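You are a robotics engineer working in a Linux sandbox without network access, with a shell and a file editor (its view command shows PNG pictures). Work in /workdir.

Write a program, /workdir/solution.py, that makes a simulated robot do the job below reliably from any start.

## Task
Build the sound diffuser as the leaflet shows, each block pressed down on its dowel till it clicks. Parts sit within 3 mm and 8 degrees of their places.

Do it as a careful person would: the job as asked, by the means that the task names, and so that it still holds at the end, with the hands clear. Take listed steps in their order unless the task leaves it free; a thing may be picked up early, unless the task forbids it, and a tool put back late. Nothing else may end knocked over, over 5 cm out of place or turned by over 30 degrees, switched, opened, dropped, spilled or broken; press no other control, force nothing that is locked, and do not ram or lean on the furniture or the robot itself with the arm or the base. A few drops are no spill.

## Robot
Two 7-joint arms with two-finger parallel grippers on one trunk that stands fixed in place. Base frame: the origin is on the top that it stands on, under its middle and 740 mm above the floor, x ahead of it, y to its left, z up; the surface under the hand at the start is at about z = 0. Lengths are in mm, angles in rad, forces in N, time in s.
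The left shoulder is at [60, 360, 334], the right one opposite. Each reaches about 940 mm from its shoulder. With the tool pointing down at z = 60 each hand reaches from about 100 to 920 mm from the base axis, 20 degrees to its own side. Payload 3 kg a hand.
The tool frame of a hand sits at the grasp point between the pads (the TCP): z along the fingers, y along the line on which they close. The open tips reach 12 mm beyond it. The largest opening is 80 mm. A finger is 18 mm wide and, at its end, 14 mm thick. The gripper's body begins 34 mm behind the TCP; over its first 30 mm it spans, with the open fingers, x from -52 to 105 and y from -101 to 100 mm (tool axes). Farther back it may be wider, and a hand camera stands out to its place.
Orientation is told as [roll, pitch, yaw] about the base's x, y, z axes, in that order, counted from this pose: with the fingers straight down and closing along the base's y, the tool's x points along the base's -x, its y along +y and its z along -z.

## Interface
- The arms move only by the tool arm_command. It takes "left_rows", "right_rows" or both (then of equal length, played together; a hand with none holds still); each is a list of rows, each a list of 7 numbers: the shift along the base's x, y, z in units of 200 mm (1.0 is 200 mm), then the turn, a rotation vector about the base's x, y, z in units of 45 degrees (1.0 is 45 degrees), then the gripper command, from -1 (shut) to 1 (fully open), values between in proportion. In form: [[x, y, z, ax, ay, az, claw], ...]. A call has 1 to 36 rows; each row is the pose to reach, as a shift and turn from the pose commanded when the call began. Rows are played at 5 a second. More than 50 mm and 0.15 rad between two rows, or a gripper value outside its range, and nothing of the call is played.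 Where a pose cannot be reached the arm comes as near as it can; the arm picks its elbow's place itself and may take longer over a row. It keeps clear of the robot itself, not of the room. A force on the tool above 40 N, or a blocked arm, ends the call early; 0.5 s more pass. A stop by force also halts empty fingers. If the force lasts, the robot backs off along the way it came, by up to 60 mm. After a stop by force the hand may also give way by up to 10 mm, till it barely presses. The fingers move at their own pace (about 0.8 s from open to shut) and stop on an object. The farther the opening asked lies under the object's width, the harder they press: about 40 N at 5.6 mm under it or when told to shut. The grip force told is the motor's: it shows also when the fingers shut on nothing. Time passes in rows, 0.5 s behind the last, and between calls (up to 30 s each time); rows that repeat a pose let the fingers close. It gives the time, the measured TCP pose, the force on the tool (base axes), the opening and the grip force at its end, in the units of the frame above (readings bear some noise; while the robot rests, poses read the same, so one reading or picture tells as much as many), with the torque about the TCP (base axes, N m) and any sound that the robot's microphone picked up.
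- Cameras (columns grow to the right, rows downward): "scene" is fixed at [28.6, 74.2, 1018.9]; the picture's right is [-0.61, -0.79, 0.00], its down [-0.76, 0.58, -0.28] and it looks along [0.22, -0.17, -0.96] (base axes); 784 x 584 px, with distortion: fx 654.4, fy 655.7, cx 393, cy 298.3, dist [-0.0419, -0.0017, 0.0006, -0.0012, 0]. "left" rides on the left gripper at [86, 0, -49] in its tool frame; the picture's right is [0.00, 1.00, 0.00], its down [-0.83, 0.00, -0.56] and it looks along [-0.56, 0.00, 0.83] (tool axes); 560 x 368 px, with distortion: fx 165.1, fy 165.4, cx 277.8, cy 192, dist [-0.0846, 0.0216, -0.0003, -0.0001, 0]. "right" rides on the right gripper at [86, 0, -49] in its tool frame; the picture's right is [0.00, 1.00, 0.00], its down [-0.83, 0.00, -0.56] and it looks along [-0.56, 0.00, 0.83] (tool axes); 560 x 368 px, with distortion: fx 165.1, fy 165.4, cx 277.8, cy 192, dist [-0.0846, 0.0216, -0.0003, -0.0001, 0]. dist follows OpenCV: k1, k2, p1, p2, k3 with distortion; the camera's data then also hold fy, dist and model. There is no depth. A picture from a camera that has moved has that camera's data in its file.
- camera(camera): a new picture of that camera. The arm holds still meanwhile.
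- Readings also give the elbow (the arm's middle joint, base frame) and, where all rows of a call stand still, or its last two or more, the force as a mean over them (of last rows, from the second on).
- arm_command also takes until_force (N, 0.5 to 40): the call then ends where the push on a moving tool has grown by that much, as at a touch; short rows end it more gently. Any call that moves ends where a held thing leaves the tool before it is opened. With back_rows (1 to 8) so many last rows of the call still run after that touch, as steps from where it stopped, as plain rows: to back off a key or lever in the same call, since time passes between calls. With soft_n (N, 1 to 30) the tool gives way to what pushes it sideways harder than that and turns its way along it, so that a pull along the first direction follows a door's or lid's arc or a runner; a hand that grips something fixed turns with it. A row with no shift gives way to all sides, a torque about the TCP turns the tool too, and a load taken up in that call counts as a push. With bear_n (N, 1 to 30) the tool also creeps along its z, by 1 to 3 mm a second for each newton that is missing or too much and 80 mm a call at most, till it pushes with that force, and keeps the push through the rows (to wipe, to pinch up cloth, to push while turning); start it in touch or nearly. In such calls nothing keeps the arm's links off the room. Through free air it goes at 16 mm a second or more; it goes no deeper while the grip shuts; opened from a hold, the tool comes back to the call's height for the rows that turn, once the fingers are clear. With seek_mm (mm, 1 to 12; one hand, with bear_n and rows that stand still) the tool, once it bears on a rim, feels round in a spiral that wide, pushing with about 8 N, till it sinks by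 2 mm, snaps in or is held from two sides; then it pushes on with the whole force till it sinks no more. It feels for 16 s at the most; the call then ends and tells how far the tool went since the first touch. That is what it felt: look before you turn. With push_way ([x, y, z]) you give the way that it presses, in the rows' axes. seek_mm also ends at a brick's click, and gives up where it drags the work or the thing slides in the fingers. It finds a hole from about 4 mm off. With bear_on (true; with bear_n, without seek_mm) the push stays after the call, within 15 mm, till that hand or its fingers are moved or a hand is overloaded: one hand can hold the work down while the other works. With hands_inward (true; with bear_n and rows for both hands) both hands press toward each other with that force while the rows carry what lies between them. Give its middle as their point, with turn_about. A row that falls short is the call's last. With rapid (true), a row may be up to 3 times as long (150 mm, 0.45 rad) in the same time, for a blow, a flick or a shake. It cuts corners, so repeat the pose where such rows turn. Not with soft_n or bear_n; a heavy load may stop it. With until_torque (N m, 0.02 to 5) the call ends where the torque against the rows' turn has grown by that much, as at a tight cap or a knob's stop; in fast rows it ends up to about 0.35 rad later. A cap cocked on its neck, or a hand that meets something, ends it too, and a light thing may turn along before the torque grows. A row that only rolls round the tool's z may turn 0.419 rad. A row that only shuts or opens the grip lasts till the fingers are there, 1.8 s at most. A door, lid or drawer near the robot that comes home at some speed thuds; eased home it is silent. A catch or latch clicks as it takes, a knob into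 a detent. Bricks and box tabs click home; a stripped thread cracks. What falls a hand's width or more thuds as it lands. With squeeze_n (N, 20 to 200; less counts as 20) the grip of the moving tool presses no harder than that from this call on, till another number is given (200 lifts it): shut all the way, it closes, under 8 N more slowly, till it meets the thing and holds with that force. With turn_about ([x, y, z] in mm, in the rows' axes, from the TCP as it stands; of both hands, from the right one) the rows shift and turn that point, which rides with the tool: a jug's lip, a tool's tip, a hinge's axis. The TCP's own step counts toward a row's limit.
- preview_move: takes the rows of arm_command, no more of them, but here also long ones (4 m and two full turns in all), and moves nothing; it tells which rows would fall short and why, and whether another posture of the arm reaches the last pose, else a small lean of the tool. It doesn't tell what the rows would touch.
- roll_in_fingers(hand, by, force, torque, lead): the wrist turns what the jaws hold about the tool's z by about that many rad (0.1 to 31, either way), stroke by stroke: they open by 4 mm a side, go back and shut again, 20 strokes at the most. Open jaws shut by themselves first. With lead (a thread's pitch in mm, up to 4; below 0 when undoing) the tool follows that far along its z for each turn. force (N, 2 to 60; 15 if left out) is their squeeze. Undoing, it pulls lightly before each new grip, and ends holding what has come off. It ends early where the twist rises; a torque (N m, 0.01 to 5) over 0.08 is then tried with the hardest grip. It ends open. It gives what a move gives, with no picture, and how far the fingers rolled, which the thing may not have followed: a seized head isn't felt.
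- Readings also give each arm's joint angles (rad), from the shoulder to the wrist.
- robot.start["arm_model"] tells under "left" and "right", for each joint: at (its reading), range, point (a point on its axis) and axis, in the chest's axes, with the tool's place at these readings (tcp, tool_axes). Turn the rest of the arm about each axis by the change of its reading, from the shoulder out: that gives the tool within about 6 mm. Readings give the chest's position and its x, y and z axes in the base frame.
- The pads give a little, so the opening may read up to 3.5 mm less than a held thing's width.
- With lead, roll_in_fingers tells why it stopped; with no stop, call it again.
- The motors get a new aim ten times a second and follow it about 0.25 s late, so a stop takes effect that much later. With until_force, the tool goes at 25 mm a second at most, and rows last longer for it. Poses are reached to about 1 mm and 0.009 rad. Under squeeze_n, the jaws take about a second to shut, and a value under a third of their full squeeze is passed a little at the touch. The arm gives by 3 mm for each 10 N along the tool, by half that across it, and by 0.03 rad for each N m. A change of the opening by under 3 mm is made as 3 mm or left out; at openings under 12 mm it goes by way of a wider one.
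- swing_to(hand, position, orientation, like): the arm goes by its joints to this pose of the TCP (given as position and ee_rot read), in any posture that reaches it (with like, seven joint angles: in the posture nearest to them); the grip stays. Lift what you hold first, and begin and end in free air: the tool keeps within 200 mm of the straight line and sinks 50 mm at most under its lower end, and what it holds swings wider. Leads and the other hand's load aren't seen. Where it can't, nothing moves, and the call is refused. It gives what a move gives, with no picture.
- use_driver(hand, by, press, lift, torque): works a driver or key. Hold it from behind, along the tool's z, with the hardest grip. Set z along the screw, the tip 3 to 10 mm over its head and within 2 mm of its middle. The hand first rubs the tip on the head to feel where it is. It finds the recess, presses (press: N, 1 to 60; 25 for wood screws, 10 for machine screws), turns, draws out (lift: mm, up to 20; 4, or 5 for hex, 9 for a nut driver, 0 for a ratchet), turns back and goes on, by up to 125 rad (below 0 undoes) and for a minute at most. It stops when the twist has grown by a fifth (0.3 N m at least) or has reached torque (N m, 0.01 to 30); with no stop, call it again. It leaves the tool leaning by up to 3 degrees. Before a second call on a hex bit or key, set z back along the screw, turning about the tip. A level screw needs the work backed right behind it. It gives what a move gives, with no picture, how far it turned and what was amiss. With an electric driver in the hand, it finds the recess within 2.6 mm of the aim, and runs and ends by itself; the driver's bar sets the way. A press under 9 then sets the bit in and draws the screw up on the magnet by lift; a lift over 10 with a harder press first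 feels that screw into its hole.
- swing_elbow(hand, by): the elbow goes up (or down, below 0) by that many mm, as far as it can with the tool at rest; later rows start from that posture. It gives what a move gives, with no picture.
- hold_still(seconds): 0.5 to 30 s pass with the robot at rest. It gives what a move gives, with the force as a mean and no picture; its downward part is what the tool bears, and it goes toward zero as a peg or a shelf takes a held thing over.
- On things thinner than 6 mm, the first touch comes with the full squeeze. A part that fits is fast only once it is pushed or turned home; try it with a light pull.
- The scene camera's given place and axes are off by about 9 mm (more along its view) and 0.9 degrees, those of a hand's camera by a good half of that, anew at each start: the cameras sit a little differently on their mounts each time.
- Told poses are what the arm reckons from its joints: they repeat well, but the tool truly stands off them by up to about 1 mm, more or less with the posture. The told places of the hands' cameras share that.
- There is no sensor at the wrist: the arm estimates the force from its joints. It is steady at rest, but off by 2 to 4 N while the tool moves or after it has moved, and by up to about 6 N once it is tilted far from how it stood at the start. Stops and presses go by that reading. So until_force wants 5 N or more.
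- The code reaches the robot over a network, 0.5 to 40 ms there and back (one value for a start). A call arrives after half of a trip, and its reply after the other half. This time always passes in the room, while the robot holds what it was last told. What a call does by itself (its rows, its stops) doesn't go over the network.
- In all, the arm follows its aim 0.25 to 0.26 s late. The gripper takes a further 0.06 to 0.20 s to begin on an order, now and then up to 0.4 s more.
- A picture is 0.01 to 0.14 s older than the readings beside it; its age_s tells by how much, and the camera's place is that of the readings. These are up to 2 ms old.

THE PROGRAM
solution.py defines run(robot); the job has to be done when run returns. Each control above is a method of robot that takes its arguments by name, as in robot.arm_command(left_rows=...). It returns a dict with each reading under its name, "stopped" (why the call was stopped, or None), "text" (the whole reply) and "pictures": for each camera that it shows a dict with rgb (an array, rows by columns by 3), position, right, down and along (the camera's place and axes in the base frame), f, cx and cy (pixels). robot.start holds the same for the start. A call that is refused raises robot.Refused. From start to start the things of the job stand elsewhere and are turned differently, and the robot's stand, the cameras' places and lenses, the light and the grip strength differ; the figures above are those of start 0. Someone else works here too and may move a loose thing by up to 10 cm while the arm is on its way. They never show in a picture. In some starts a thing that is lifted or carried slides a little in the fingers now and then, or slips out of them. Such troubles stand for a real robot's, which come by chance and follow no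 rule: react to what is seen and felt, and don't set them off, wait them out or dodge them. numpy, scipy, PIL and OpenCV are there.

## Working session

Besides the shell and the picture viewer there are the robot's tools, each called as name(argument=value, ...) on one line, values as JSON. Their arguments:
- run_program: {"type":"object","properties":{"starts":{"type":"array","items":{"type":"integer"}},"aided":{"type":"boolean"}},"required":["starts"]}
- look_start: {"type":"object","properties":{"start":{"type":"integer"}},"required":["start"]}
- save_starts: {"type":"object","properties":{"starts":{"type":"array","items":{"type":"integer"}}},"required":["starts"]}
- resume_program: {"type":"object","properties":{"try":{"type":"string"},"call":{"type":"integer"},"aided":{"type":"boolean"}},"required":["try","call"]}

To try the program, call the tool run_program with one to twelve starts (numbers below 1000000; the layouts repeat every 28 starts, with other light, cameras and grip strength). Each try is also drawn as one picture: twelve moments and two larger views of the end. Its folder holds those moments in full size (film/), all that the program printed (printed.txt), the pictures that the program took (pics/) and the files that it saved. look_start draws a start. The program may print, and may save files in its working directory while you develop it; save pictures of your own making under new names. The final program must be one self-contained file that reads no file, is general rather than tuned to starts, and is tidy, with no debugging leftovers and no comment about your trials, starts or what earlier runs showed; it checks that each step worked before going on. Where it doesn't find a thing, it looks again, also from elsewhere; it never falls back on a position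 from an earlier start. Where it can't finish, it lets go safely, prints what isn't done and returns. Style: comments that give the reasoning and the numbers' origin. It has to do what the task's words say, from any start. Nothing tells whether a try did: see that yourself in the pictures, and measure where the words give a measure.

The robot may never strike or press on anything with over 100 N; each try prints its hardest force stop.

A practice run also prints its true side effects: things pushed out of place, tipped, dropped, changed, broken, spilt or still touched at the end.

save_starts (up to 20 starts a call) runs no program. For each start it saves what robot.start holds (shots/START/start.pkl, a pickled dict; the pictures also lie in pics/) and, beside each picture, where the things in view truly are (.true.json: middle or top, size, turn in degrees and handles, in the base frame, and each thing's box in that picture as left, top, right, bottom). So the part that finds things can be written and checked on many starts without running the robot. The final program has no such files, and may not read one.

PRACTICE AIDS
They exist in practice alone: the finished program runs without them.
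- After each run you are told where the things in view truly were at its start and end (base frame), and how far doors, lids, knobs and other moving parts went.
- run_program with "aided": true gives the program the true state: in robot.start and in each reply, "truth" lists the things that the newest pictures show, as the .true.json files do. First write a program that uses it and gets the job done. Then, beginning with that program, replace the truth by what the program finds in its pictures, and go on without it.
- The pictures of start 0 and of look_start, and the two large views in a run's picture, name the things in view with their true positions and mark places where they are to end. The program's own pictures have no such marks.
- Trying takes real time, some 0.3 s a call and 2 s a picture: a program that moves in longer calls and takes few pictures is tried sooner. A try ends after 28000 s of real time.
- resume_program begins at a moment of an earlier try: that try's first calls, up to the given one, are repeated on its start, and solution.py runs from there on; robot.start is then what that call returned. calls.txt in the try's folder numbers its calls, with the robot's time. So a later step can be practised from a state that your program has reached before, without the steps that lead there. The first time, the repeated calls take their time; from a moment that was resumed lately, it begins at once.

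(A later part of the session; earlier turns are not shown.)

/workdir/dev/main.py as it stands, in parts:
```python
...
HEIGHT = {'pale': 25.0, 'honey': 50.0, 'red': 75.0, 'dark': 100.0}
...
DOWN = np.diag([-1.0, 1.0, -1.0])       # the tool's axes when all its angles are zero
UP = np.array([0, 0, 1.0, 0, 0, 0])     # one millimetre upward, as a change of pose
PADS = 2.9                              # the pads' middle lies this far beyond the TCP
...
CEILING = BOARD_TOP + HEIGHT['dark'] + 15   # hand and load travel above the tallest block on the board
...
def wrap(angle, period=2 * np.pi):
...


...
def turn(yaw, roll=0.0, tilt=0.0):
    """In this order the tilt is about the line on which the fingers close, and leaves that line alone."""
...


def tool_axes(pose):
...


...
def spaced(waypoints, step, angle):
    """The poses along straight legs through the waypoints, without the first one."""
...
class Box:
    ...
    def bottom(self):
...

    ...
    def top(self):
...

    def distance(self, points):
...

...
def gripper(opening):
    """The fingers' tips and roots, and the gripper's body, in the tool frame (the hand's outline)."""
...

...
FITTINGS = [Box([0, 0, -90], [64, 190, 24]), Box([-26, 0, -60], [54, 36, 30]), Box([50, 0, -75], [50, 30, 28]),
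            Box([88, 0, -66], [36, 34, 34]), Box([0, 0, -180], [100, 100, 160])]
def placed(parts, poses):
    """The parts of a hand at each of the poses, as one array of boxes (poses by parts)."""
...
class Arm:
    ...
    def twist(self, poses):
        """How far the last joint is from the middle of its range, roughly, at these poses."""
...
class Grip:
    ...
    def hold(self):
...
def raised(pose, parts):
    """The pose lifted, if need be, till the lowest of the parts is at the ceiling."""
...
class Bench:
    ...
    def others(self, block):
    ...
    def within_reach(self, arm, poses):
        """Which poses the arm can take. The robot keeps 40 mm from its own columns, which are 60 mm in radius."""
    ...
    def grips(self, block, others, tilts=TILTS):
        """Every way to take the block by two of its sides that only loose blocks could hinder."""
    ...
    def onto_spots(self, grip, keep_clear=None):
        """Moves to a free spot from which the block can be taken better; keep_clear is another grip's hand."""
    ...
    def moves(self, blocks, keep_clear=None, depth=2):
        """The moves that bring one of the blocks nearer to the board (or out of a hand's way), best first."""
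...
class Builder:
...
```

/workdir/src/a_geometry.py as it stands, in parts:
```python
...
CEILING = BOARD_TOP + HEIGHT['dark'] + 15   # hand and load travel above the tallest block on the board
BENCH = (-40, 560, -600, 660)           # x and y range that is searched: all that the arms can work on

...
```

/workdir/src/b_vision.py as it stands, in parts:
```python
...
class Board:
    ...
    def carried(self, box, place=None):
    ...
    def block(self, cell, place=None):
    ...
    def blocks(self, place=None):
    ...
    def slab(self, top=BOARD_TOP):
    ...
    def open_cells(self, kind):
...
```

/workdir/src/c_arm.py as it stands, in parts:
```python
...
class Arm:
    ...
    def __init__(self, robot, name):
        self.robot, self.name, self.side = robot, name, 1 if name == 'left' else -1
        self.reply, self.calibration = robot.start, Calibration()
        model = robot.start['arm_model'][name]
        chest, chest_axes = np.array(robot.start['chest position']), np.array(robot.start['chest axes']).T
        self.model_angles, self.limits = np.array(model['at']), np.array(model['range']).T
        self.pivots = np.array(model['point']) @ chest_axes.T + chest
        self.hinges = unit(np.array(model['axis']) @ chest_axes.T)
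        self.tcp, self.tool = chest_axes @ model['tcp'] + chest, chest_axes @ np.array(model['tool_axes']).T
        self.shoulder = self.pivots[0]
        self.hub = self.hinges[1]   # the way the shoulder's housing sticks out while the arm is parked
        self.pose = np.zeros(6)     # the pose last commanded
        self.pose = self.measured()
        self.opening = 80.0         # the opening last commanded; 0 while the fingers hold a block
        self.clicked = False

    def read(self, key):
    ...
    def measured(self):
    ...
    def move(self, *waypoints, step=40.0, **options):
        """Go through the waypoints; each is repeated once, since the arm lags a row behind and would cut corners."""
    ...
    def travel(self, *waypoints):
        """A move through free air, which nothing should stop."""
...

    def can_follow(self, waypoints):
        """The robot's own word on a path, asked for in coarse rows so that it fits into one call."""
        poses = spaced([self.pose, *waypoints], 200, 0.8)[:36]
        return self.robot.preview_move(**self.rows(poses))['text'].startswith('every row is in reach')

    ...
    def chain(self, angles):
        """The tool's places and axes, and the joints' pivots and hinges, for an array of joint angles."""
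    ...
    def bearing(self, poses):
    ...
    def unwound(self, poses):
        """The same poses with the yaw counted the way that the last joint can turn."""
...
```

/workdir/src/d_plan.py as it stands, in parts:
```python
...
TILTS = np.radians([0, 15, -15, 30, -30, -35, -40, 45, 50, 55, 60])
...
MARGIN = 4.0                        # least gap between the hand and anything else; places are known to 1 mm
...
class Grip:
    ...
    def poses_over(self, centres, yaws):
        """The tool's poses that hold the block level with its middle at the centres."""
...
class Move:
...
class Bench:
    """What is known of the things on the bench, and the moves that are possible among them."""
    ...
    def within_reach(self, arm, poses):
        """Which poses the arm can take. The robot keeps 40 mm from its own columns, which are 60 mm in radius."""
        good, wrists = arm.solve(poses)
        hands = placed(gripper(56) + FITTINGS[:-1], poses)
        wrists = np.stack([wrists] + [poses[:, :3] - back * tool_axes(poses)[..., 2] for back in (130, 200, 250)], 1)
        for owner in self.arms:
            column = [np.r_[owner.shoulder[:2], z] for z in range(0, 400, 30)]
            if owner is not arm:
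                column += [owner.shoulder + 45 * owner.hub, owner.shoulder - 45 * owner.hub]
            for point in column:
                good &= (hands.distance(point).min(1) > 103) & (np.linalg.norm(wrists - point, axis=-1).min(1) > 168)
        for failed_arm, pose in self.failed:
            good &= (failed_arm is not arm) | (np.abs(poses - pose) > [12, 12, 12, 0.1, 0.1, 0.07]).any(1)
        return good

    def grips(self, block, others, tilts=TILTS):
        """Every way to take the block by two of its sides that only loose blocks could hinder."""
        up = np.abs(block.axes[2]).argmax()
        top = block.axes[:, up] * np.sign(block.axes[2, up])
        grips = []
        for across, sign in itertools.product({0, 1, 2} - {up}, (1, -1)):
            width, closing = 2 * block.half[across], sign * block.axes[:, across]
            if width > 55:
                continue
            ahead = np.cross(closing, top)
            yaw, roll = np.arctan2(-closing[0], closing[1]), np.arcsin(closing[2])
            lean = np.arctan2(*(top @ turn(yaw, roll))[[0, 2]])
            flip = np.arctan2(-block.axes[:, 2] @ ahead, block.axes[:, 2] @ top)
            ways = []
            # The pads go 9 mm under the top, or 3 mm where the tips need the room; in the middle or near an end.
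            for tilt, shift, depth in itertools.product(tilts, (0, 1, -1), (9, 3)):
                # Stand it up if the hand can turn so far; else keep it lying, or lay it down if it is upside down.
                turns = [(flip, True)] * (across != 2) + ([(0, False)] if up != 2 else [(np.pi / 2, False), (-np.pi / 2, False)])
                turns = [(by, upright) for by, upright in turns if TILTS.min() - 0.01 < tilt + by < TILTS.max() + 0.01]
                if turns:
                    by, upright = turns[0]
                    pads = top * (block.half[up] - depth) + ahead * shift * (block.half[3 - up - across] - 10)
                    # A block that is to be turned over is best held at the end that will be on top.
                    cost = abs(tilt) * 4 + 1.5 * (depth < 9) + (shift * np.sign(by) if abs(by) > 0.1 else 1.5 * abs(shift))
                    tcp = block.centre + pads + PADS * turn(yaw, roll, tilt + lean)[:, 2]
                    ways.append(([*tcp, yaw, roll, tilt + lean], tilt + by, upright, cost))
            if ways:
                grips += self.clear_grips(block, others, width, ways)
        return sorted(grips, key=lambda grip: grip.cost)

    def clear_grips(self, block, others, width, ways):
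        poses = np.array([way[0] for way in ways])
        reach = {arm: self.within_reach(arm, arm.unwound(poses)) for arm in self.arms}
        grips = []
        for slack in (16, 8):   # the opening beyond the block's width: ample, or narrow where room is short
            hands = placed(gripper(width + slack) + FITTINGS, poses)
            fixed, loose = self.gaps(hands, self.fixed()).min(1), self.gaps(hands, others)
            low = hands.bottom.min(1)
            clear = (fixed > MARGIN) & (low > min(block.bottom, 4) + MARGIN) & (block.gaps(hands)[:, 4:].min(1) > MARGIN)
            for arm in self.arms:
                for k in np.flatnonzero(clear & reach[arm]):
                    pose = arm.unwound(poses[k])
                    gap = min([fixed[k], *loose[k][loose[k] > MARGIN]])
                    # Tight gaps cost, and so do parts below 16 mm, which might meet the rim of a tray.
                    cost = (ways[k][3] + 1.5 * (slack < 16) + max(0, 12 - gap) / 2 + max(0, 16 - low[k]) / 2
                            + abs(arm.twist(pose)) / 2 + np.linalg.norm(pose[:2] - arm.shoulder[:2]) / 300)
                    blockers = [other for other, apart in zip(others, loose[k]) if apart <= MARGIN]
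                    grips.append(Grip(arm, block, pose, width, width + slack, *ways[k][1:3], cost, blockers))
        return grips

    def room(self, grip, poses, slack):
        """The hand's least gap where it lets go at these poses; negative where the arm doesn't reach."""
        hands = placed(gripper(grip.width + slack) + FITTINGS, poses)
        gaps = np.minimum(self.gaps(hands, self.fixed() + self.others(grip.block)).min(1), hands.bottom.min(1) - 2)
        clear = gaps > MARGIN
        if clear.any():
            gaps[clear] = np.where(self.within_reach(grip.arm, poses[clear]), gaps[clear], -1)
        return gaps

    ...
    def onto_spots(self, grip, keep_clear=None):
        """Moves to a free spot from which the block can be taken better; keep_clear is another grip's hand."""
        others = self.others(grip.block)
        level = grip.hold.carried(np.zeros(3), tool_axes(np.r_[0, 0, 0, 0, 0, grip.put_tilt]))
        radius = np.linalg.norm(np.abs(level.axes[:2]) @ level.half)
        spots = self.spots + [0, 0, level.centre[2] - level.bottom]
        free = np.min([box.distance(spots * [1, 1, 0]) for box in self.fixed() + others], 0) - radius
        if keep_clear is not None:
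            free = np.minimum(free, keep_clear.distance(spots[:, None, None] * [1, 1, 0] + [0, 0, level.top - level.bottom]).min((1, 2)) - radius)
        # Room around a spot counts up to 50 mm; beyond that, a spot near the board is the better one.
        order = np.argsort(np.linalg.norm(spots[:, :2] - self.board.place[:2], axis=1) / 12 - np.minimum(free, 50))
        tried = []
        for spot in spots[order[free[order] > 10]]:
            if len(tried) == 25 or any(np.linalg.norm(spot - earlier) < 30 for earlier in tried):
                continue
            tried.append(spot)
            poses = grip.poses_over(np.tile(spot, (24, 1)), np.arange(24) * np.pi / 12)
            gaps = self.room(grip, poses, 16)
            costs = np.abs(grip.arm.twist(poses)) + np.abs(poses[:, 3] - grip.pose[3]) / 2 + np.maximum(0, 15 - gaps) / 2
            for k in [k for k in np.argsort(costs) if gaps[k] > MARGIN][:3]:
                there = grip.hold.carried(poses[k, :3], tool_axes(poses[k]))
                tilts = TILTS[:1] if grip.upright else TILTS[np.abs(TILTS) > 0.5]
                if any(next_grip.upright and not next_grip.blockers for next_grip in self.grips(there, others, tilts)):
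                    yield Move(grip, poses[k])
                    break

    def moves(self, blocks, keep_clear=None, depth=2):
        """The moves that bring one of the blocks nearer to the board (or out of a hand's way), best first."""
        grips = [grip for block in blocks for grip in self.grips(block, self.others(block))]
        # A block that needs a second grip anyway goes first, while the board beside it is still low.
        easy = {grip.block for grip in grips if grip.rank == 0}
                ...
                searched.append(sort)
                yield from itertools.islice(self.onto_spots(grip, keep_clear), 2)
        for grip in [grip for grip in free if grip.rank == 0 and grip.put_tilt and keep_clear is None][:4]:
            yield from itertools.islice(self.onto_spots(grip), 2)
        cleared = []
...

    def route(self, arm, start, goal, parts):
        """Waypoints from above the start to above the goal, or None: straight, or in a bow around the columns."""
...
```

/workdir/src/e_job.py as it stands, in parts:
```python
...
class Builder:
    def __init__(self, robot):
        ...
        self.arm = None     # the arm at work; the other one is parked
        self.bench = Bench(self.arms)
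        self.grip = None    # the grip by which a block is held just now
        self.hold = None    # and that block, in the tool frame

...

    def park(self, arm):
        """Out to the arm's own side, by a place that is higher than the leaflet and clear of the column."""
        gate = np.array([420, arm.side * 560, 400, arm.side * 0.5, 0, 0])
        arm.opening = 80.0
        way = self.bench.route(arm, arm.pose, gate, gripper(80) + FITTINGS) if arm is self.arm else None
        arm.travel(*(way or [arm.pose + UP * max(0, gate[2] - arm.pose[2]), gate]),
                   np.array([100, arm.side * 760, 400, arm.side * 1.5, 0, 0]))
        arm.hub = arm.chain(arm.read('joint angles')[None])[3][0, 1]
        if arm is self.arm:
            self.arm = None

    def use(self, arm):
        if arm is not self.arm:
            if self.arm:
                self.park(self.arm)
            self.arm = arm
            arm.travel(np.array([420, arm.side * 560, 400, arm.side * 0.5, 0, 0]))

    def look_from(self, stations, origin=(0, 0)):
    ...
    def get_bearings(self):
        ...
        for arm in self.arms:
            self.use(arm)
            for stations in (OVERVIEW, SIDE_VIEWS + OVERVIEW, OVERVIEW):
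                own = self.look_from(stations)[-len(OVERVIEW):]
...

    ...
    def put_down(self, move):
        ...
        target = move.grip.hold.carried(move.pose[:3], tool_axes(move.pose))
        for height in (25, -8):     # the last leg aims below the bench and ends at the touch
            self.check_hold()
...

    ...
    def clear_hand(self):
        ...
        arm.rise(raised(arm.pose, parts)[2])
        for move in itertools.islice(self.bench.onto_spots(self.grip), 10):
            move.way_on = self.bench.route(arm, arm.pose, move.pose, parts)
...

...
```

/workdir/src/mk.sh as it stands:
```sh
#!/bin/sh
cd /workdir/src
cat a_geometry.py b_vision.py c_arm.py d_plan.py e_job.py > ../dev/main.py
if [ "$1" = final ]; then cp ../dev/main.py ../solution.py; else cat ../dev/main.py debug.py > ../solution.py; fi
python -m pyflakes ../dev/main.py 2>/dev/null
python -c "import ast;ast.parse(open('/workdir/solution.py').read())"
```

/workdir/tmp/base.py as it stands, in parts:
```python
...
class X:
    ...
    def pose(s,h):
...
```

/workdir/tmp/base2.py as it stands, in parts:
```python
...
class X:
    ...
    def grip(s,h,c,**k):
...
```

```bash
cd /workdir/src; sed -i 's/^BENCH = (-40, 560, -600, 660) /BENCH = (-40, 560, -560, 590) /' a_geometry.py; ./mk.sh; cd ../dev; time (python o1.py $(seq 0 13) > /tmp/a & python o1.py $(seq 14 27) >/tmp/b; wait); cat /tmp/a /tmp/b
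```

```text
0 True True True  18 err 1.5 minscore 0.70 0.72 0.68 0.65 sure [0.8] 1.6 154 [ 5.6  7.1 18.9]
1 True True True  18 err 3.9 minscore 0.59 0.64 0.56 0.53 sure [1.5] 1.5 98 [ 7.   9.1 17.5]
2 True True True  18 err 2.0 minscore 0.58 0.55 0.63 0.43 sure [] 2.1 71 [ 5.6  6.8 16.6]
3 True True True  18 err 2.3 minscore 0.61 0.72 0.66 0.57 sure [0.4] 1.5 100 [ 6.   8.  17.1]
4 True True True  18 err 1.3 minscore 0.66 0.70 0.62 0.57 sure [0.7] 1.7 107 [ 5.5  6.5 14.4]
5 True True True  18 err 1.9 minscore 0.61 0.59 0.58 0.50 sure [0.] 1.5 98 [ 4.8  4.6 12.6]
6 True True True  18 err 4.1 minscore 0.58 0.69 0.59 0.60 sure [] 1.4 132 [ 4.9  5.2 14.2]
7 True True True  18 err 2.9 minscore 0.53 0.51 0.48 0.49 sure [] 1.6 174 [ 4.9  7.6 17.6]
8 True True True  18 err 2.2 minscore 0.69 0.74 0.66 0.61 sure [0.5] 1.5 160 [ 6.5  6.8 15.2]
9 True True True  18 err 1.7 minscore 0.67 0.70 0.64 0.58 sure [1.] 1.4 81 [ 6.2  6.9 15.5]
10 True True True  18 err 1.7 minscore 0.71 0.73 0.67 0.58 sure [2.5] 1.3 127 [ 5.8  6.4 14. ]
11 True True True  18 err 3.6 minscore 0.47 0.43 0.49 0.41 sure [0.] 1.7 93 [ 4.6  4.6 14.2]
12 True True True  18 err 1.8 minscore 0.64 0.70 0.62 0.56 sure [1.6] 1.3 118 [ 5.3  7.4 15.5]
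13 True True True  18 err 4.2 minscore 0.50 0.66 0.56 0.50 sure [0.2] 1.9 138 [ 5.7  6.9 15.6]
14 True True True  18 err 1.7 minscore 0.61 0.68 0.62 0.53 sure [0.1] 1.5 130 [ 6.3  7.7 18.3]
15 True True True  18 err 1.7 minscore 0.71 0.70 0.65 0.64 sure [0.5] 1.4 114 [ 6.7  8.  16.9]
16 True True True  18 err 3.4 minscore 0.65 0.69 0.61 0.57 sure [2.7] 1.4 146 [ 7.   6.3 17.2]
17 True True True  18 err 2.2 minscore 0.61 0.76 0.65 0.58 sure [0.3] 1.3 91 [ 5.2  6.1 15.3]
18 True True True  18 err 4.1 minscore 0.64 0.64 0.63 0.53 sure [1.1] 1.3 105 [ 5.6  5.8 13.2]
19 True True True  18 err 1.6 minscore 0.60 0.75 0.69 0.57 sure [0.9] 1.7 85 [ 5.3  4.9 13.4]
20 True True True  18 err 2.5 minscore 0.67 0.75 0.67 0.56 sure [0.4] 1.4 124 [ 5.1  6.3 11.9]
21 True True True  18 err 3.3 minscore 0.66 0.71 0.66 0.54 sure [2.2] 2.1 130 [ 4.4  5.1 16.4]
22 True True True  18 err 2.0 minscore 0.37 0.60 0.68 0.49 sure [0.1] 1.2 140 [ 6.   7.2 21. ]
23 True True True  18 err 2.0 minscore 0.65 0.68 0.62 0.57 sure [1.2] 1.5 97 [ 5.3  6.4 15.7]
24 True True True  18 err 4.4 minscore 0.65 0.62 0.51 0.49 sure [1.9] 1.1 136 [ 5.5  8.  15.1]
25 True True True  18 err 1.5 minscore 0.71 0.73 0.65 0.61 sure [0.9] 1.6 62 [ 5.3  7.7 15.3]
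26 True True True  18 err 4.2 minscore 0.60 0.60 0.57 0.50 sure [] 1.6 106 [ 4.3  5.  13.9]
27 True True True  18 err 1.9 minscore 0.60 0.61 0.58 0.47 sure [4.4] 1.4 78 [ 5.6  6.3 12.9]
real	6m32.899s
user	12m47.032s
sys	0m2.702s
```

```bash
cd /workdir/dev; cat > o4.py <<'E'
from o1 import *
def dry(s):
    B=Builder(Fake); b=B.bench; b.board,b.leaflet,b.blocks,b.spots,hubs=pickle.load(open(f'../data/bench/{s}.pkl','rb'))
    for a,h in zip(B.arms,hubs): a.hub=h; a.can_follow=lambda w:True
    def use(arm):
        if arm is not B.arm: B.arm=arm; arm.pose=np.array([420,arm.side*560,400,arm.side*.5,0,0]); use.n+=1
    use.n=0; B.use=use; txt=[]; t0=time.time(); n=0
    for kind in HEIGHT:
        while b.board.open_cells(kind) and n<40:
            t=time.time(); n+=1
            m=next(filter(B.checked,itertools.islice(b.moves([x for x in b.blocks if x.kind==kind]),150)),None)
            if m is None: print(s,'STUCK',kind,[x.centre for x in b.blocks if x.kind==kind],' '.join(txt)); return
            g=m.grip; b.blocks.remove(g.block); d='%s%s(%d,%d)%d'%(g.arm.name[0].upper(),g.block.kind[0],*g.block.centre[:2],round(np.degrees(g.pose[5])))
            if m.cell is None:
                b.blocks.append(g.hold.carried(m.pose[:3],tool_axes(m.pose))); txt.append(d+'>(%d,%d)%d%s'%(*b.blocks[-1].centre[:2],round(np.degrees(m.pose[5])),'' if g.upright else 'L'))
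            else:
                b.board.seated.add(m.cell)
                if abs(g.pose[5])>.1 or V: txt.append(d)
            g.arm.pose=m.way_on[-1]
    print(s,n,'sw',use.n,'%ds'%(time.time()-t0),' '.join(txt),flush=True)
V=len(sys.argv)==2
for s in map(int,sys.argv[1:]): dry(s)
E
time python o4.py 0
```

```text
0 STUCK pale [array([ 209.9, -325.8,   16. ])] Rp(212,145)15 Lp(210,-250)-15 Rp(137,232)-30>(104,172)-30 Rp(104,172)-15 Rr(285,-325)50>(80,-128)50 Rd(360,-401)-15>(416,4)-15 Lr(284,-401)0>(452,-260)0 Lh(209,-400)-30>(404,-152)-30 Rd(359,-325)15>(416,-68)15 Lh(285,-250)0>(116,16)0 Rr(359,-250)15>(440,63)15
real	0m53.821s
user	0m53.598s
sys	0m0.056s
```

```bash
cd /workdir/dev; cat > o5.py <<'E'
from o1 import *
s=int(sys.argv[1]); xy=np.array(eval(sys.argv[2]))
B=Builder(Fake); b=B.bench; b.board,b.leaflet,b.blocks,b.spots,hubs=pickle.load(open(f'../data/bench/{s}.pkl','rb'))
for a,h in zip(B.arms,hubs): a.hub=h
print(hubs)
x=min(b.blocks,key=lambda k:np.linalg.norm(k.centre[:2]-xy)); seen=set()
t=time.time(); G=b.grips(x,b.others(x)); print(time.time()-t)
for g in G:
    k=(g.arm.name,round(g.pose[3],1),round(np.degrees(g.pose[5])),tuple((o.kind[0],int(o.centre[0]),int(o.centre[1])) for o in g.blockers))
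    if k in seen: continue
    seen.add(k); parts=gripper(g.opening)+FITTINGS; P=spaced([g.pose,raised(g.pose,parts)],20,1)
    print(k,g.pose[:3],g.opening,g.rank,'%.1f'%g.cost,b.within_reach(g.arm,P).astype(int))
E
python o5.py 0 210,-325;  python o5.py 0 210,-400; python o5.py 0 137,232
```

```text
[array([0.7, 0.7, 0. ]), array([-0.6,  0.8,  0. ])]
0.38616490364074707
('right', np.float64(0.0), 50, (('d', 359, -325), ('r', 285, -325), ('r', 359, -250), ('r', 284, -401), ('h', 209, -400), ('h', 285, -250), ('p', 210, -250))) [ 212.1 -325.7   27.3] 54.0 1 7.9 [1 1 1 1 1 1 1]
('right', np.float64(0.0), 45, (('d', 359, -325), ('r', 285, -325), ('r', 359, -250), ('r', 284, -401), ('h', 209, -400), ('h', 285, -250), ('p', 210, -250))) [ 221.  -325.3   27.5] 54.0 1 8.9 [1 1 1 1 1 1 1]
('left', np.float64(-3.1), -15, (('d', 359, -325), ('r', 285, -325), ('r', 284, -401), ('h', 209, -400), ('p', 210, -250))) [ 219.7 -325.4   22.3] 54.0 0 9.2 [1 1 1 0 0 0 1]
('left', np.float64(-3.1), -15, (('r', 285, -325), ('h', 209, -400), ('p', 210, -250))) [ 201.7 -326.1   22.3] 54.0 0 9.3 [1 0 0 0 0 0 0]
('left', np.float64(-3.1), -15, (('r', 285, -325), ('h', 209, -400))) [ 210.7 -325.7   28.3] 54.0 0 9.3 [1 0 0 0 0 0 0]
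('right', np.float64(0.0), 55, (('d', 359, -325), ('r', 285, -325), ('r', 359, -250), ('r', 284, -401), ('h', 209, -400), ('h', 285, -250), ('p', 210, -250))) [ 212.3 -325.7   27.1] 54.0 1 9.9 [1 1 1 1 1 1 1]
('right', np.float64(0.0), 45, (('d', 359, -325), ('r', 285, -325), ('r', 284, -401), ('h', 209, -400), ('h', 285, -250), ('p', 210, -250))) [ 212.  -325.7   27.5] 54.0 1 9.9 [1 1 1 1 1 1 1]
('left', np.float64(0.0), 50, (('d', 359, -325), ('r', 285, -325), ('r', 359, -250), ('r', 284, -401), ('h', 209, -400), ('h', 285, -250), ('p', 210, -250))) [ 212.1 -325.7   27.3] 54.0 1 10.4 [1 1 1 1 1 1 1]
('left', np.float64(-3.1), -15, (('d', 359, -325), ('r', 285, -325), ('h', 209, -400))) [ 219.7 -325.4   28.3] 54.0 0 11.0 [1 1 1 0 0 0 1]
('left', np.float64(-3.1), -15, (('r', 285, -325),)) [ 210.7 -325.7   28.3] 46.0 0 11.2 [1 0 0 0 0 0 0]
('left', np.float64(0.0), 45, (('d', 359, -325), ('r', 285, -325), ('r', 359, -250), ('r', 284, -401), ('h', 209, -400), ('h', 285, -250), ('p', 210, -250))) [ 221.  -325.3   27.5] 54.0 1 11.3 [1 1 1 1 1 1 1]
('left', np.float64(-3.1), -30, (('d', 359, -325), ('r', 285, -325), ('r', 284, -401), ('h', 209, -400))) [ 211.4 -325.7   28. ] 54.0 1 11.7 [1 1 1 1 1 1 1]
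('right', np.float64(0.0), 45, (('d', 359, -325), ('r', 285, -325), ('r', 284, -401), ('h', 285, -250))) [ 212.  -325.7   27.5] 46.0 1 12.2 [1 1 1 1 1 1 1]
('left', np.float64(0.0), 55, (('d', 359, -325), ('r', 285, -325), ('r', 359, -250), ('r', 284, -401), ('h', 209, -400), ('h', 285, -250), ('p', 210, -250))) [ 212.3 -325.7   27.1] 54.0 1 12.3 [1 1 1 1 1 1 1]
('left', np.float64(0.0), 45, (('d', 359, -325), ('r', 285, -325), ('r', 284, -401), ('h', 209, -400), ('h', 285, -250), ('p', 210, -250))) [ 212.  -325.7   27.5] 54.0 1 12.3 [1 1 1 1 1 1 1]
('right', np.float64(0.0), 45, (('d', 359, -325), ('r', 285, -325), ('r', 284, -401), ('h', 209, -400), ('p', 210, -250))) [ 203.  -326.    27.5] 54.0 1 12.4 [1 1 1 1 1 1 1]
('right', np.float64(0.0), 50, (('d', 359, -325), ('r', 285, -325), ('r', 359, -250), ('r', 284, -401), ('h', 285, -250))) [ 212.1 -325.7   27.3] 46.0 1 12.5 [1 1 1 1 1 1 1]
('left', np.float64(-3.1), -15, (('d', 359, -325), ('r', 285, -325))) [ 219.7 -325.4   28.3] 46.0 0 12.6 [1 1 1 0 0 0 1]
('left', np.float64(-3.1), -30, (('d', 359, -325), ('r', 285, -325), ('r', 284, -401))) [ 211.4 -325.7   28. ] 46.0 1 12.9 [1 1 1 1 1 1 1]
('left', np.float64(-3.1), -30, (('r', 285, -325), ('r', 284, -401), ('h', 209, -400))) [ 202.4 -326.1   28. ] 54.0 1 13.2 [1 1 1 1 1 1 1]
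('right', np.float64(0.0), 45, (('d', 359, -325), ('r', 285, -325), ('r', 359, -250), ('r', 284, -401), ('h', 285, -250))) [ 221.  -325.3   27.5] 46.0 1 13.6 [1 1 1 1 1 1 1]
('left', np.float64(-3.1), -15, (('d', 359, -325), ('r', 285, -325), ('r', 284, -401), ('h', 209, -400))) [ 219.7 -325.4   22.3] 46.0 0 13.9 [1 1 1 0 0 0 1]
('right', np.float64(0.0), 45, (('d', 359, -325), ('r', 285, -325), ('r', 284, -401), ('h', 209, -400))) [ 203.  -326.    27.5] 46.0 1 13.9 [1 1 1 1 1 1 1]
('right', np.float64(0.0), 50, (('d', 359, -325), ('r', 285, -325), ('r', 359, -250), ('r', 284, -401), ('h', 209, -400), ('h', 285, -250))) [ 203.2 -326.    27.3] 46.0 1 14.0 [1 1 1 1 1 1 1]
('right', np.float64(0.0), 55, (('d', 359, -325), ('r', 285, -325), ('r', 359, -250), ('r', 284, -401), ('h', 285, -250))) [ 212.3 -325.7   27.1] 46.0 1 14.4 [1 1 1 1 1 1 1]
('left', np.float64(0.0), 45, (('d', 359, -325), ('r', 285, -325), ('r', 284, -401), ('h', 285, -250))) [ 212.  -325.7   27.5] 46.0 1 14.6 [1 1 1 1 1 1 1]
('left', np.float64(0.0), 45, (('d', 359, -325), ('r', 285, -325), ('r', 284, -401), ('h', 209, -400), ('p', 210, -250))) [ 203.  -326.    27.5] 54.0 1 14.9 [1 1 1 1 1 1 0]
('left', np.float64(0.0), 50, (('d', 359, -325), ('r', 285, -325), ('r', 359, -250), ('r', 284, -401), ('h', 285, -250))) [ 212.1 -325.7   27.3] 46.0 1 14.9 [1 1 1 1 1 1 1]
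('right', np.float64(0.0), 55, (('d', 359, -325), ('r', 285, -325), ('r', 359, -250), ('r', 284, -401), ('h', 209, -400), ('h', 285, -250))) [ 203.3 -326.    27.1] 46.0 1 16.0 [1 1 1 1 1 1 1]
('left', np.float64(0.0), 45, (('d', 359, -325), ('r', 285, -325), ('r', 359, -250), ('r', 284, -401), ('h', 285, -250))) [ 221.  -325.3   27.5] 46.0 1 16.0 [1 1 1 1 1 1 1]
('left', np.float64(0.0), 45, (('d', 359, -325), ('r', 285, -325), ('r', 284, -401), ('h', 209, -400))) [ 203.  -326.    27.5] 46.0 1 16.4 [1 1 1 1 1 1 0]
('left', np.float64(0.0), 50, (('d', 359, -325), ('r', 285, -325), ('r', 359, -250), ('r', 284, -401), ('h', 209, -400), ('h', 285, -250))) [ 203.2 -326.    27.3] 46.0 1 16.5 [1 1 1 1 1 1 1]
('left', np.float64(0.0), 55, (('d', 359, -325), ('r', 285, -325), ('r', 359, -250), ('r', 284, -401), ('h', 285, -250))) [ 212.3 -325.7   27.1] 46.0 1 16.9 [1 1 1 1 1 1 1]
('left', np.float64(0.0), 55, (('d', 359, -325), ('r', 285, -325), ('r', 359, -250), ('r', 284, -401), ('h', 209, -400), ('h', 285, -250))) [ 203.3 -326.    27.1] 46.0 1 18.4 [1 1 1 1 1 1 1]
[array([0.7, 0.7, 0. ]), array([-0.6,  0.8,  0. ])]
0.434051513671875
('right', np.float64(0.0), 45, (('d', 359, -325), ('d', 360, -401), ('r', 285, -325), ('r', 284, -401))) [ 211.7 -400.9   46.6] 54.0 1 3.9 [1 1 1 1 1 1]
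('right', np.float64(0.0), 50, (('d', 359, -325), ('d', 360, -401), ('r', 285, -325), ('r', 284, -401))) [ 211.9 -400.9   46.4] 54.0 1 4.3 [1 1 1 1 1 1]
('right', np.float64(0.0), 55, (('d', 359, -325), ('d', 360, -401), ('r', 285, -325), ('r', 284, -401))) [ 212.  -400.9   46.2] 54.0 1 4.6 [1 1 1 1 1 1]
('right', np.float64(3.2), -40, (('d', 360, -401), ('r', 285, -325), ('r', 284, -401))) [ 211.5 -400.9   46.7] 54.0 1 4.6 [1 0 0 0 0 0]
('right', np.float64(0.0), 60, (('d', 359, -325), ('d', 360, -401), ('r', 285, -325), ('r', 284, -401))) [ 212.2 -400.9   46. ] 54.0 1 5.0 [1 1 1 1 1 1]
('left', np.float64(-3.1), -15, (('d', 360, -401), ('r', 284, -401))) [ 219.4 -400.8   47.3] 54.0 0 5.6 [0 0 0 0 0 0]
('left', np.float64(-3.1), -30, (('d', 360, -401), ('r', 284, -401))) [ 211.1 -400.9   47. ] 54.0 1 6.5 [1 1 1 1 1 1]
('right', np.float64(0.0), 45, (('r', 285, -325), ('r', 284, -401))) [ 202.7 -401.    52.6] 54.0 1 7.2 [1 1 1 1 1]
('left', np.float64(-3.1), -30, (('r', 284, -401),)) [ 202.1 -401.    47. ] 54.0 1 10.4 [1 1 1 1 1 1]
[array([0.7, 0.7, 0. ]), array([-0.6,  0.8,  0. ])]
0.4314563274383545
('right', np.float64(2.2), -15, ()) [137.9 231.9  24.8] 54.0 0 7.1 [1 1 1 0 0 0 0]
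('right', np.float64(2.2), -30, (('p', 212, 145),)) [138.3 231.3  24.5] 54.0 1 8.8 [1 1 1 1 1 1 1]
('left', np.float64(-0.9), 55, (('r', 285, 119), ('h', 285, 194), ('h', 130, 97), ('p', 212, 145))) [138.9 230.6  23.7] 54.0 1 11.3 [1 1 1 1 1 1 1]
('left', np.float64(-0.9), 50, (('r', 285, 119), ('h', 285, 194), ('p', 212, 145))) [144.3 223.6  23.9] 54.0 1 11.5 [1 1 1 1 1 1 1]
('left', np.float64(-0.9), 45, ()) [138.7 230.9  24. ] 54.0 1 12.2 [1 1 1 1 1 1 1]
('left', np.float64(-0.9), 50, (('p', 212, 145),)) [138.8 230.7  23.9] 54.0 1 13.1 [1 1 1 1 1 1 1]
('left', np.float64(-0.9), 45, (('p', 212, 145),)) [144.2 223.8  24. ] 54.0 1 13.6 [1 1 1 1 1 1 1]
('right', np.float64(-0.9), 55, (('r', 285, 119), ('h', 285, 194), ('h', 130, 97), ('p', 212, 145))) [138.9 230.6  23.7] 54.0 1 13.9 [1 1 1 1 1 1 1]
('right', np.float64(-0.9), 50, (('r', 285, 119), ('h', 285, 194), ('p', 212, 145))) [144.3 223.6  23.9] 54.0 1 14.0 [1 1 1 1 1 1 1]
('left', np.float64(-0.9), 50, ()) [133.3 237.9  23.9] 54.0 1 14.1 [1 1 1 1 1 1 1]
('right', np.float64(-0.9), 45, ()) [138.7 230.9  24. ] 54.0 1 14.8 [1 1 1 1 1 1 0]
('left', np.float64(-0.9), 55, (('r', 285, 119), ('h', 285, 194), ('p', 212, 145))) [133.4 237.7  23.7] 54.0 1 15.3 [1 1 1 1 1 1 1]
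('right', np.float64(-0.9), 50, (('p', 212, 145),)) [138.8 230.7  23.9] 54.0 1 15.7 [1 1 1 1 1 1 1]
('right', np.float64(-0.9), 45, (('p', 212, 145),)) [144.2 223.8  24. ] 54.0 1 16.1 [1 1 1 1 1 1 1]
```

```bash
cd /workdir/src; python - <<'E'
def sub(p,*pairs):
    s=open(p).read()
    for a,b in zip(pairs[::2],pairs[1::2]):
        assert s.count(a)==1,(s.count(a),a)
        s=s.replace(a,b)
    open(p,'w').write(s)
open('sub.py','w').write('''def sub(p,*pairs):
    p='/workdir/src/'+p; s=open(p).read()
    for a,b in zip(pairs[::2],pairs[1::2]):
        assert s.count(a)==1,(s.count(a),a)
        s=s.replace(a,b)
    open(p,'w').write(s)
''')
sub('c_arm.py',"""        self.hub = self.hinges[1]   # the way the shoulder's housing sticks out while the arm is parked
""","",
"""    def can_follow(self""",'''    def swing(self, angles):
        """Go by the joints to about these angles."""
        tcp, axes, _, _ = self.chain(angles[None])
        orientation = Rotation.from_matrix(axes[0] @ DOWN).as_euler('xyz')
        self.reply = self.robot.swing_to(hand=self.name, position=tcp[0].tolist(), orientation=orientation.tolist(),
                                         like=angles.tolist())
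        self.pose = self.unwound(self.measured())

    def can_follow(self''')
sub('d_plan.py','''        hands = placed(gripper(56) + FITTINGS[:-1], poses)
        wrists = np.stack([wrists] + [poses[:, :3] - back * tool_axes(poses)[..., 2] for back in (130, 200, 250)], 1)
        for owner in self.arms:
            column = [np.r_[owner.shoulder[:2], z] for z in range(0, 400, 30)]
            if owner is not arm:
                column += [owner.shoulder + 45 * owner.hub, owner.shoulder - 45 * owner.hub]
            for point in column:
                good &= (hands.distance(point).min(1) > 103) & (np.linalg.norm(wrists - point, axis=-1).min(1) > 168)
''','''        hands = placed(gripper(56) + FITTINGS[:-1], poses)
        wrists = np.stack([wrists] + [poses[:, :3] - back * tool_axes(poses)[..., 2] for back in (130, 200, 250)], 1)
        for owner in self.arms:
            good &= np.linalg.norm((wrists - owner.shoulder)[..., :2], axis=-1).min(1) > 168
            for z in range(0, 400, 30):
                good &= hands.distance(np.r_[owner.shoulder[:2], z]).min(1) > 103
''',
'''    def grips(self, block, others, tilts=TILTS):''','''    def open_above(self, arm, poses):
        """Which poses the arm can take, and rise from: the TCP goes up to about 60 mm over the ceiling."""
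        high = poses + UP * (CEILING + 60 - poses[:, 2:3])
        return self.within_reach(arm, np.vstack([poses, (poses + high) / 2, high])).reshape(3, -1).all(0)

    def grips(self, block, others, tilts=TILTS):''',
"self.within_reach(arm, arm.unwound(poses)) for arm","self.open_above(arm, arm.unwound(poses)) for arm",
"self.within_reach(grip.arm, poses[clear])","self.open_above(grip.arm, poses[clear])",
'''        # Room around a spot counts up to 50 mm; beyond that, a spot near the board is the better one.
        order = np.argsort(np.linalg.norm(spots[:, :2] - self.board.place[:2], axis=1) / 12 - np.minimum(free, 50))
''','''        # Room around a spot counts up to 50 mm, and a tall block wants more towards the board. Near is better, too.
        to_board = self.board.slab().distance(spots * [1, 1, 0])
        order = np.argsort(to_board / 15 - np.minimum(np.minimum(free, to_board - (level.top - level.bottom)), 50))
''')
sub('e_job.py','''    def park(self, arm):
        """Out to the arm's own side, by a place that is higher than the leaflet and clear of the column."""
        gate = np.array([420, arm.side * 560, 400, arm.side * 0.5, 0, 0])
        arm.opening = 80.0
        way = self.bench.route(arm, arm.pose, gate, gripper(80) + FITTINGS) if arm is self.arm else None
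        arm.travel(*(way or [arm.pose + UP * max(0, gate[2] - arm.pose[2]), gate]),
                   np.array([100, arm.side * 760, 400, arm.side * 1.5, 0, 0]))
        arm.hub = arm.chain(arm.read('joint angles')[None])[3][0, 1]
        if arm is self.arm:
            self.arm = None

    def use(self, arm):
        if arm is not self.arm:
            if self.arm:
                self.park(self.arm)
            self.arm = arm
            arm.travel(np.array([420, arm.side * 560, 400, arm.side * 0.5, 0, 0]))
''','''    def to_gate(self, arm):
        """The gate between work and parking place is higher than the leaflet and clear of the arm's column."""
        gate = np.array([420, arm.side * 560, 400, arm.side * 0.5, 0, 0])
        arm.opening = 80.0
        way = self.bench.route(arm, arm.pose, gate, gripper(80) + FITTINGS) if arm is self.arm else None
        arm.travel(*(way or [arm.pose + UP * max(0, gate[2] - arm.pose[2]), gate]))

    def park(self, arm, work=(260, 0)):
        """Reach out to the arm's own side, with the shoulder's narrow side towards the other hand's work.

        With the upper arm upright the first and third joints turn about one line, so only their sum counts.
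        """
        self.to_gate(arm)
        self.facing[arm] = arm.bearing(np.array(work))
        first = wrap(0.7 - arm.side * self.facing[arm], np.pi) - 0.7
        arm.swing(np.array([first, 0, -np.pi / 2 - first, 1.9, 0, np.pi - 1.9, 0]))
        if arm is self.arm:
            self.arm = None

    def use(self, arm, work=(260, 0)):
        """Give the bench to this arm. The other's shoulder is in the way of work within 260 mm of its column."""
        other = next(other for other in self.arms if other is not arm)
        work = np.array(work[:2])
        hinders = np.linalg.norm(work - other.shoulder[:2]) < 260 and abs(other.bearing(work) - self.facing[other]) > 0.3
        if other is self.arm or hinders:
            if arm is self.arm:
                self.to_gate(arm)
            self.park(other, work)
        if arm is not self.arm:
            self.to_gate(arm)
            self.arm = arm
''',
"""        self.bench = Bench(self.arms)
""","""        self.facing = {}    # for each arm, the bearing of the work that it was last parked for
        self.bench = Bench(self.arms)
""",
"""        self.use(arm)
        move.way_in""","""        self.use(arm, grip.pose)
        move.way_in""")
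E
./mk.sh; cd ../dev; sed -i 's/def use(arm):/def use(arm,work=None):/' o4.py; time python o4.py 0
```

```text
0 40 sw 4 237s Lp(210,-250)0 Rp(212,145)15 Rp(137,232)-15 Lr(285,-325)0>(452,-260)0 Lp(209,-325)-15 Rh(130,97)0>(416,-20)0L Rh(416,-20)0>(416,-20)0L Rh(416,-20)0>(416,-20)0L Rh(416,-20)0>(416,-20)0L Rh(416,-20)0>(416,-20)0L Rh(416,-20)0>(416,-20)0L Rh(416,-20)0>(416,-20)0L Rh(416,-20)0>(416,-20)0L Rh(416,-20)0>(416,-20)0L Rh(416,-20)0>(416,-20)0L Rh(416,-20)0>(416,-20)0L Rh(416,-20)0>(416,-20)0L Rh(416,-20)0>(416,-20)0L Rh(416,-20)0>(416,-20)0L Rh(416,-20)0>(416,-20)0L Rh(416,-20)0>(416,-20)0L Rh(416,-20)0>(416,-20)0L Rh(416,-20)0>(416,-20)0L Rh(416,-20)0>(416,-20)0L Rh(416,-20)0>(416,-20)0L Rh(416,-20)0>(416,-20)0L Rh(416,-20)0>(416,-20)0L Rh(416,-20)0>(416,-20)0L Rh(416,-20)0>(416,-20)0L Rh(416,-20)0>(416,-20)0L Rh(416,-20)0>(416,-20)0L Rh(416,-20)0>(416,-20)0L Rh(416,-20)0>(416,-20)0L Rh(416,-20)0>(416,-20)0L Rh(416,-20)0>(416,-20)0L Rh(416,-20)0>(416,-20)0L Rh(416,-20)0>(416,-20)0L Rh(416,-20)0>(416,-20)0L Rh(416,-20)0>(416,-20)0L Rh(416,-20)0>(416,-20)0L
real	3m58.428s
user	3m58.263s
sys	0m0.068s
```

```bash
cd /workdir/dev; cat > o5.py <<'E'
from o1 import *
s=int(sys.argv[1]); xy=np.array(eval(sys.argv[2]))
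B=Builder(Fake); b=B.bench; b.board,b.leaflet,b.blocks,b.spots,hubs=pickle.load(open(f'../data/bench/{s}.pkl','rb'))
b.blocks=[k for k in b.blocks if k.kind!='pale']
x=min(b.blocks,key=lambda k:np.linalg.norm(k.centre[:2]-xy)); seen=set()
t=time.time(); G=b.grips(x,b.others(x)); print(time.time()-t)
for g in G:
    if g.rank==2: continue
    k=(g.arm.name,round(float(g.pose[3]),1),round(np.degrees(g.pose[5])),round(np.degrees(g.put_tilt)),tuple((o.kind[0],int(o.centre[0]),int(o.centre[1])) for o in g.blockers))
    if k in seen: continue
    seen.add(k); t=time.time(); m=next(b.onto_spots(g),None)
    print(k,g.hold.centre,g.opening,g.rank,'%.1f'%g.cost,m and m.pose,m and b.route(g.arm,g.pose,m.pose,gripper(38)+FITTINGS+[g.hold]) is not None,'%.1f'%(time.time()-t))
E
python o5.py 0 130,97
```

```text
0.33589696884155273
```

```bash
cd /workdir/dev; sed -i 's/^t=time.time(); G=/if len(sys.argv)>3:\n    m=next(b.moves([x])); b.blocks.remove(x); x=m.grip.hold.carried(m.pose[:3],tool_axes(m.pose)); b.blocks.append(x); print(x.centre,x.axes[:,2])\nt=time.time(); G=/' o5.py; python o5.py 0 130,97 1
```

```text
[416. -20.  21.] [-0.7  0.7 -0. ]
0.3390505313873291
('left', -0.8, -30, 60, (('d', 360, 119),)) [-8.   0.  19.1] 54.0 1 3.2 [  68.1 -131.2   43.5   -0.3    0.     1. ] True 0.1
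('left', -0.8, -30, 60, ()) [ 8.   0.  16.8] 54.0 1 5.9 None None 0.1
('right', 2.4, 50, -40, (('d', 360, 119),)) [-21.9   0.    1.7] 54.0 1 11.2 None None 0.1
```

```bash
cd /workdir/src; python - <<'E'
from sub import sub
s=open('d_plan.py').read()
a=s.index("            ways = []\n"); b=s.index("    def room(self")
s=s[:a]+'''            length, ways = block.half[3 - up - across], []
            for tilt in tilts:
                # Stand it up if the hand can turn so far; else keep it lying, or lay it down if it is upside down.
                turns = [flip] * (across != 2) + ([0.0] if up != 2 else [np.pi / 2, -np.pi / 2])
                by = next((by for by in turns if TILTS.min() - 0.01 < tilt + by < TILTS.max() + 0.01), None)
                if by is None:
                    continue
                # The pads go 9 mm under the top, or 3 mm where the tips need the room. Along the block they go
                # in the middle or near an end, and for turning it over near the end that will be on top.
                over = abs(by) > 0.1
                shifts = -np.sign(by) * (length - np.array([10, 4])) if over else (0, length - 10, 10 - length)
                dip = placed(gripper(width) + FITTINGS, np.array([[0, 0, PADS * np.cos(tilt + by), 0, 0, tilt + by]])).bottom.min()
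                for shift, depth in itertools.product(shifts, (9, 3)):
                    tcp = block.centre + top * (block.half[up] - depth) + ahead * shift + PADS * turn(yaw, roll, tilt + lean)[:, 2]
                    put_low = dip + (length + abs(shift) if over else 2 * block.half[up] - depth)
                    cost = abs(tilt) * 4 + 1.5 * (depth < 9) + abs(shift) / 6
                    ways.append(([*tcp, yaw, roll, tilt + lean], tilt + by, across != 2 and by == flip, put_low, cost))
            if ways:
                grips += self.clear_grips(block, others, width, *map(np.array, zip(*ways)))
        return sorted(grips, key=lambda grip: grip.cost)

    def clear_grips(self, block, others, width, poses, put_tilts, upright, put_low, costs):
        reach = {arm: self.open_above(arm, arm.unwound(poses)) for arm in self.arms}
        grips = []
        for slack in (16, 8):   # the opening beyond the block's width: ample, or narrow where room is short
            hands = placed(gripper(width + slack) + FITTINGS, poses)
            fixed, loose = self.gaps(hands, self.fixed()).min(1), self.gaps(hands, others)
            low = np.minimum(hands.bottom.min(1), put_low + min(block.bottom, 4))
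            clear = (fixed > MARGIN) & (low > min(block.bottom, 4) + MARGIN) & (block.gaps(hands)[:, 4:].min(1) > MARGIN)
            for arm in self.arms:
                for k in np.flatnonzero(clear & reach[arm]):
                    pose = arm.unwound(poses[k])
                    gap = min([fixed[k], *loose[k][loose[k] > MARGIN]])
                    # Tight gaps cost, and so do parts below 16 mm, which might meet the rim of a tray.
                    cost = (costs[k] + 1.5 * (slack < 16) + max(0, 12 - gap) / 2 + max(0, 16 - low[k]) / 2
                            + abs(arm.twist(pose)) / 2 + np.linalg.norm(pose[:2] - arm.shoulder[:2]) / 300)
                    blockers = [other for other, apart in zip(others, loose[k]) if apart <= MARGIN]
                    grips.append(Grip(arm, block, pose, width, width + slack, put_tilts[k], upright[k], cost, blockers))
        return grips

'''+s[b:]
a=s.index("        tried = []\n"); b=s.index("    def moves(self")
s=s[:a]+'''        tried, moves = [], []
        for spot in spots[order[free[order] > 10]]:
            if len(tried) == 20 or len(moves) > 3:
                break
            if any(np.linalg.norm(spot - earlier) < 40 for earlier in tried):
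                continue
            tried.append(spot)
            poses = grip.poses_over(np.tile(spot, (12, 1)), np.arange(12) * np.pi / 6)
            gaps = self.room(grip, poses, 16)
            costs = np.abs(grip.arm.twist(poses)) + np.abs(poses[:, 3] - grip.pose[3]) / 2 + np.maximum(0, 15 - gaps) / 2
            # An upright block should then be free for an upright hand, a lying one for a hand that stands it up.
            tilts, count = (TILTS[:1], 2) if grip.upright else (TILTS[np.abs(TILTS) > 0.5], 8)
            for k in [k for k in np.argsort(costs) if gaps[k] > MARGIN][:count]:
                there = grip.hold.carried(poses[k, :3], tool_axes(poses[k]))
                onward = [after.cost for after in self.grips(there, others, tilts) if after.upright and not after.blockers]
                if onward:
                    moves.append((len(tried) + costs[k] / 2 + onward[0], Move(grip, poses[k])))
        return [move for _, move in sorted(moves, key=lambda entry: entry[0])][:3]

'''+s[b:]
s=s.replace("itertools.islice(self.onto_spots(grip, keep_clear), 2)","self.onto_spots(grip, keep_clear)").replace("itertools.islice(self.onto_spots(grip), 2)","self.onto_spots(grip)")
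s=s.replace("hands.bottom.min(1) - 2)","hands.bottom.min(1))").replace("spots = self.spots + [0, 0, level.centre[2] - level.bottom]","spots = self.spots * [1, 1, 0] + [0, 0, level.centre[2] - level.bottom]")
open('d_plan.py','w').write(s)
sub('e_job.py',"itertools.islice(self.bench.onto_spots(self.grip), 10)","self.bench.onto_spots(self.grip)","for height in (25, -8):","for height in (25, -6):")
E
./mk.sh; cd ../dev; sed -i 's/n<40/n<28/' o4.py; time (timeout 570 python o4.py $(seq 0 2 27) > /tmp/a & timeout 570 python o4.py $(seq 1 2 27) >/tmp/b; wait); cat /tmp/a /tmp/b
```

```text
0 STUCK honey [array([ 209.6, -400.9,   28.5]), array([ 92., 160.,  25.])] Rp(212,145)15 Rp(137,232)-15 Lr(285,-325)0>(452,-260)0 Lp(209,-325)-15 Rh(285,194)15 Rh(130,97)0>(212,220)0L Rh(212,220)-35>(91,160)55
2 22 sw 12 45s Rr(285,220)0>(56,160)0 Rh(210,220)0>(392,136)0 Rr(56,160)0>(392,40)0 Rp(44,223)-15>(104,172)-15 Ld(360,295)15 Ld(360,370)15 Rd(361,-300)15
4 STUCK pale [array([116.2, 196.3,  13.7])] Lr(285,-325)0>(440,-272)0 Lp(210,-325)-15
6 23 sw 12 55s Rp(81,148)-30>(128,52)-30 Lr(285,-325)15>(452,136)15 Lp(209,-326)-15 Rh(285,195)0>(428,-68)0 Rp(130,236)-30>(128,52)-30 Rh(284,270)-15 Rr(285,-400)55>(92,-152)55 Lh(210,-400)-15 Rd(360,-327)15 Rd(361,-400)15
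8 22 sw 10 47s Rp(32,135)-15 Lr(284,-326)0>(440,-344)0 Lp(209,-326)-15 Rh(216,190)15>(128,160)15L Rh(128,160)-30>(428,-176)60 Rh(285,194)15 Lr(284,-401)15>(440,-212)15 Lh(209,-401)-15 Rd(359,-326)15 Rd(360,-401)15
1 23 sw 12 71s Lr(285,-324)0>(92,-140)0 Rr(285,-400)55>(140,-176)55 Lp(210,-325)-15 Lh(210,-400)-15 Rh(40,149)45>(116,76)45L Rh(116,76)-35>(116,-20)55 Rh(116,-20)-15 Rd(360,194)0>(224,268)0 Rh(285,194)15 Rd(360,-327)15 Rd(361,-399)15
3 STUCK honey [array([ 46.3, 144.7,  19. ])] Lr(284,-326)15>(212,124)15 Lp(210,-326)-15 Rh(285,194)15 Rr(285,-401)55>(92,-152)55 Lh(209,-401)-15
5 21 sw 12 45s Lr(284,-325)0>(452,88)0 Lp(209,-325)-15 Rh(234,102)55>(68,148)-35 Rh(290,194)15 Lr(284,-400)15>(440,15)15 Lh(209,-400)-15 Rr(440,15)15 Rd(360,-325)15 Rd(360,-400)15
7 21 sw 10 42s Rp(54,147)45>(404,-164)45 Lr(285,-326)0>(452,112)0 Lp(210,-326)-15 Rh(285,193)15 Lr(284,-401)0>(428,-188)0 Lh(209,-401)-15 Rd(359,-326)15 Rd(360,-401)15
real	9m30.010s
user	18m45.691s
sys	0m0.142s
```

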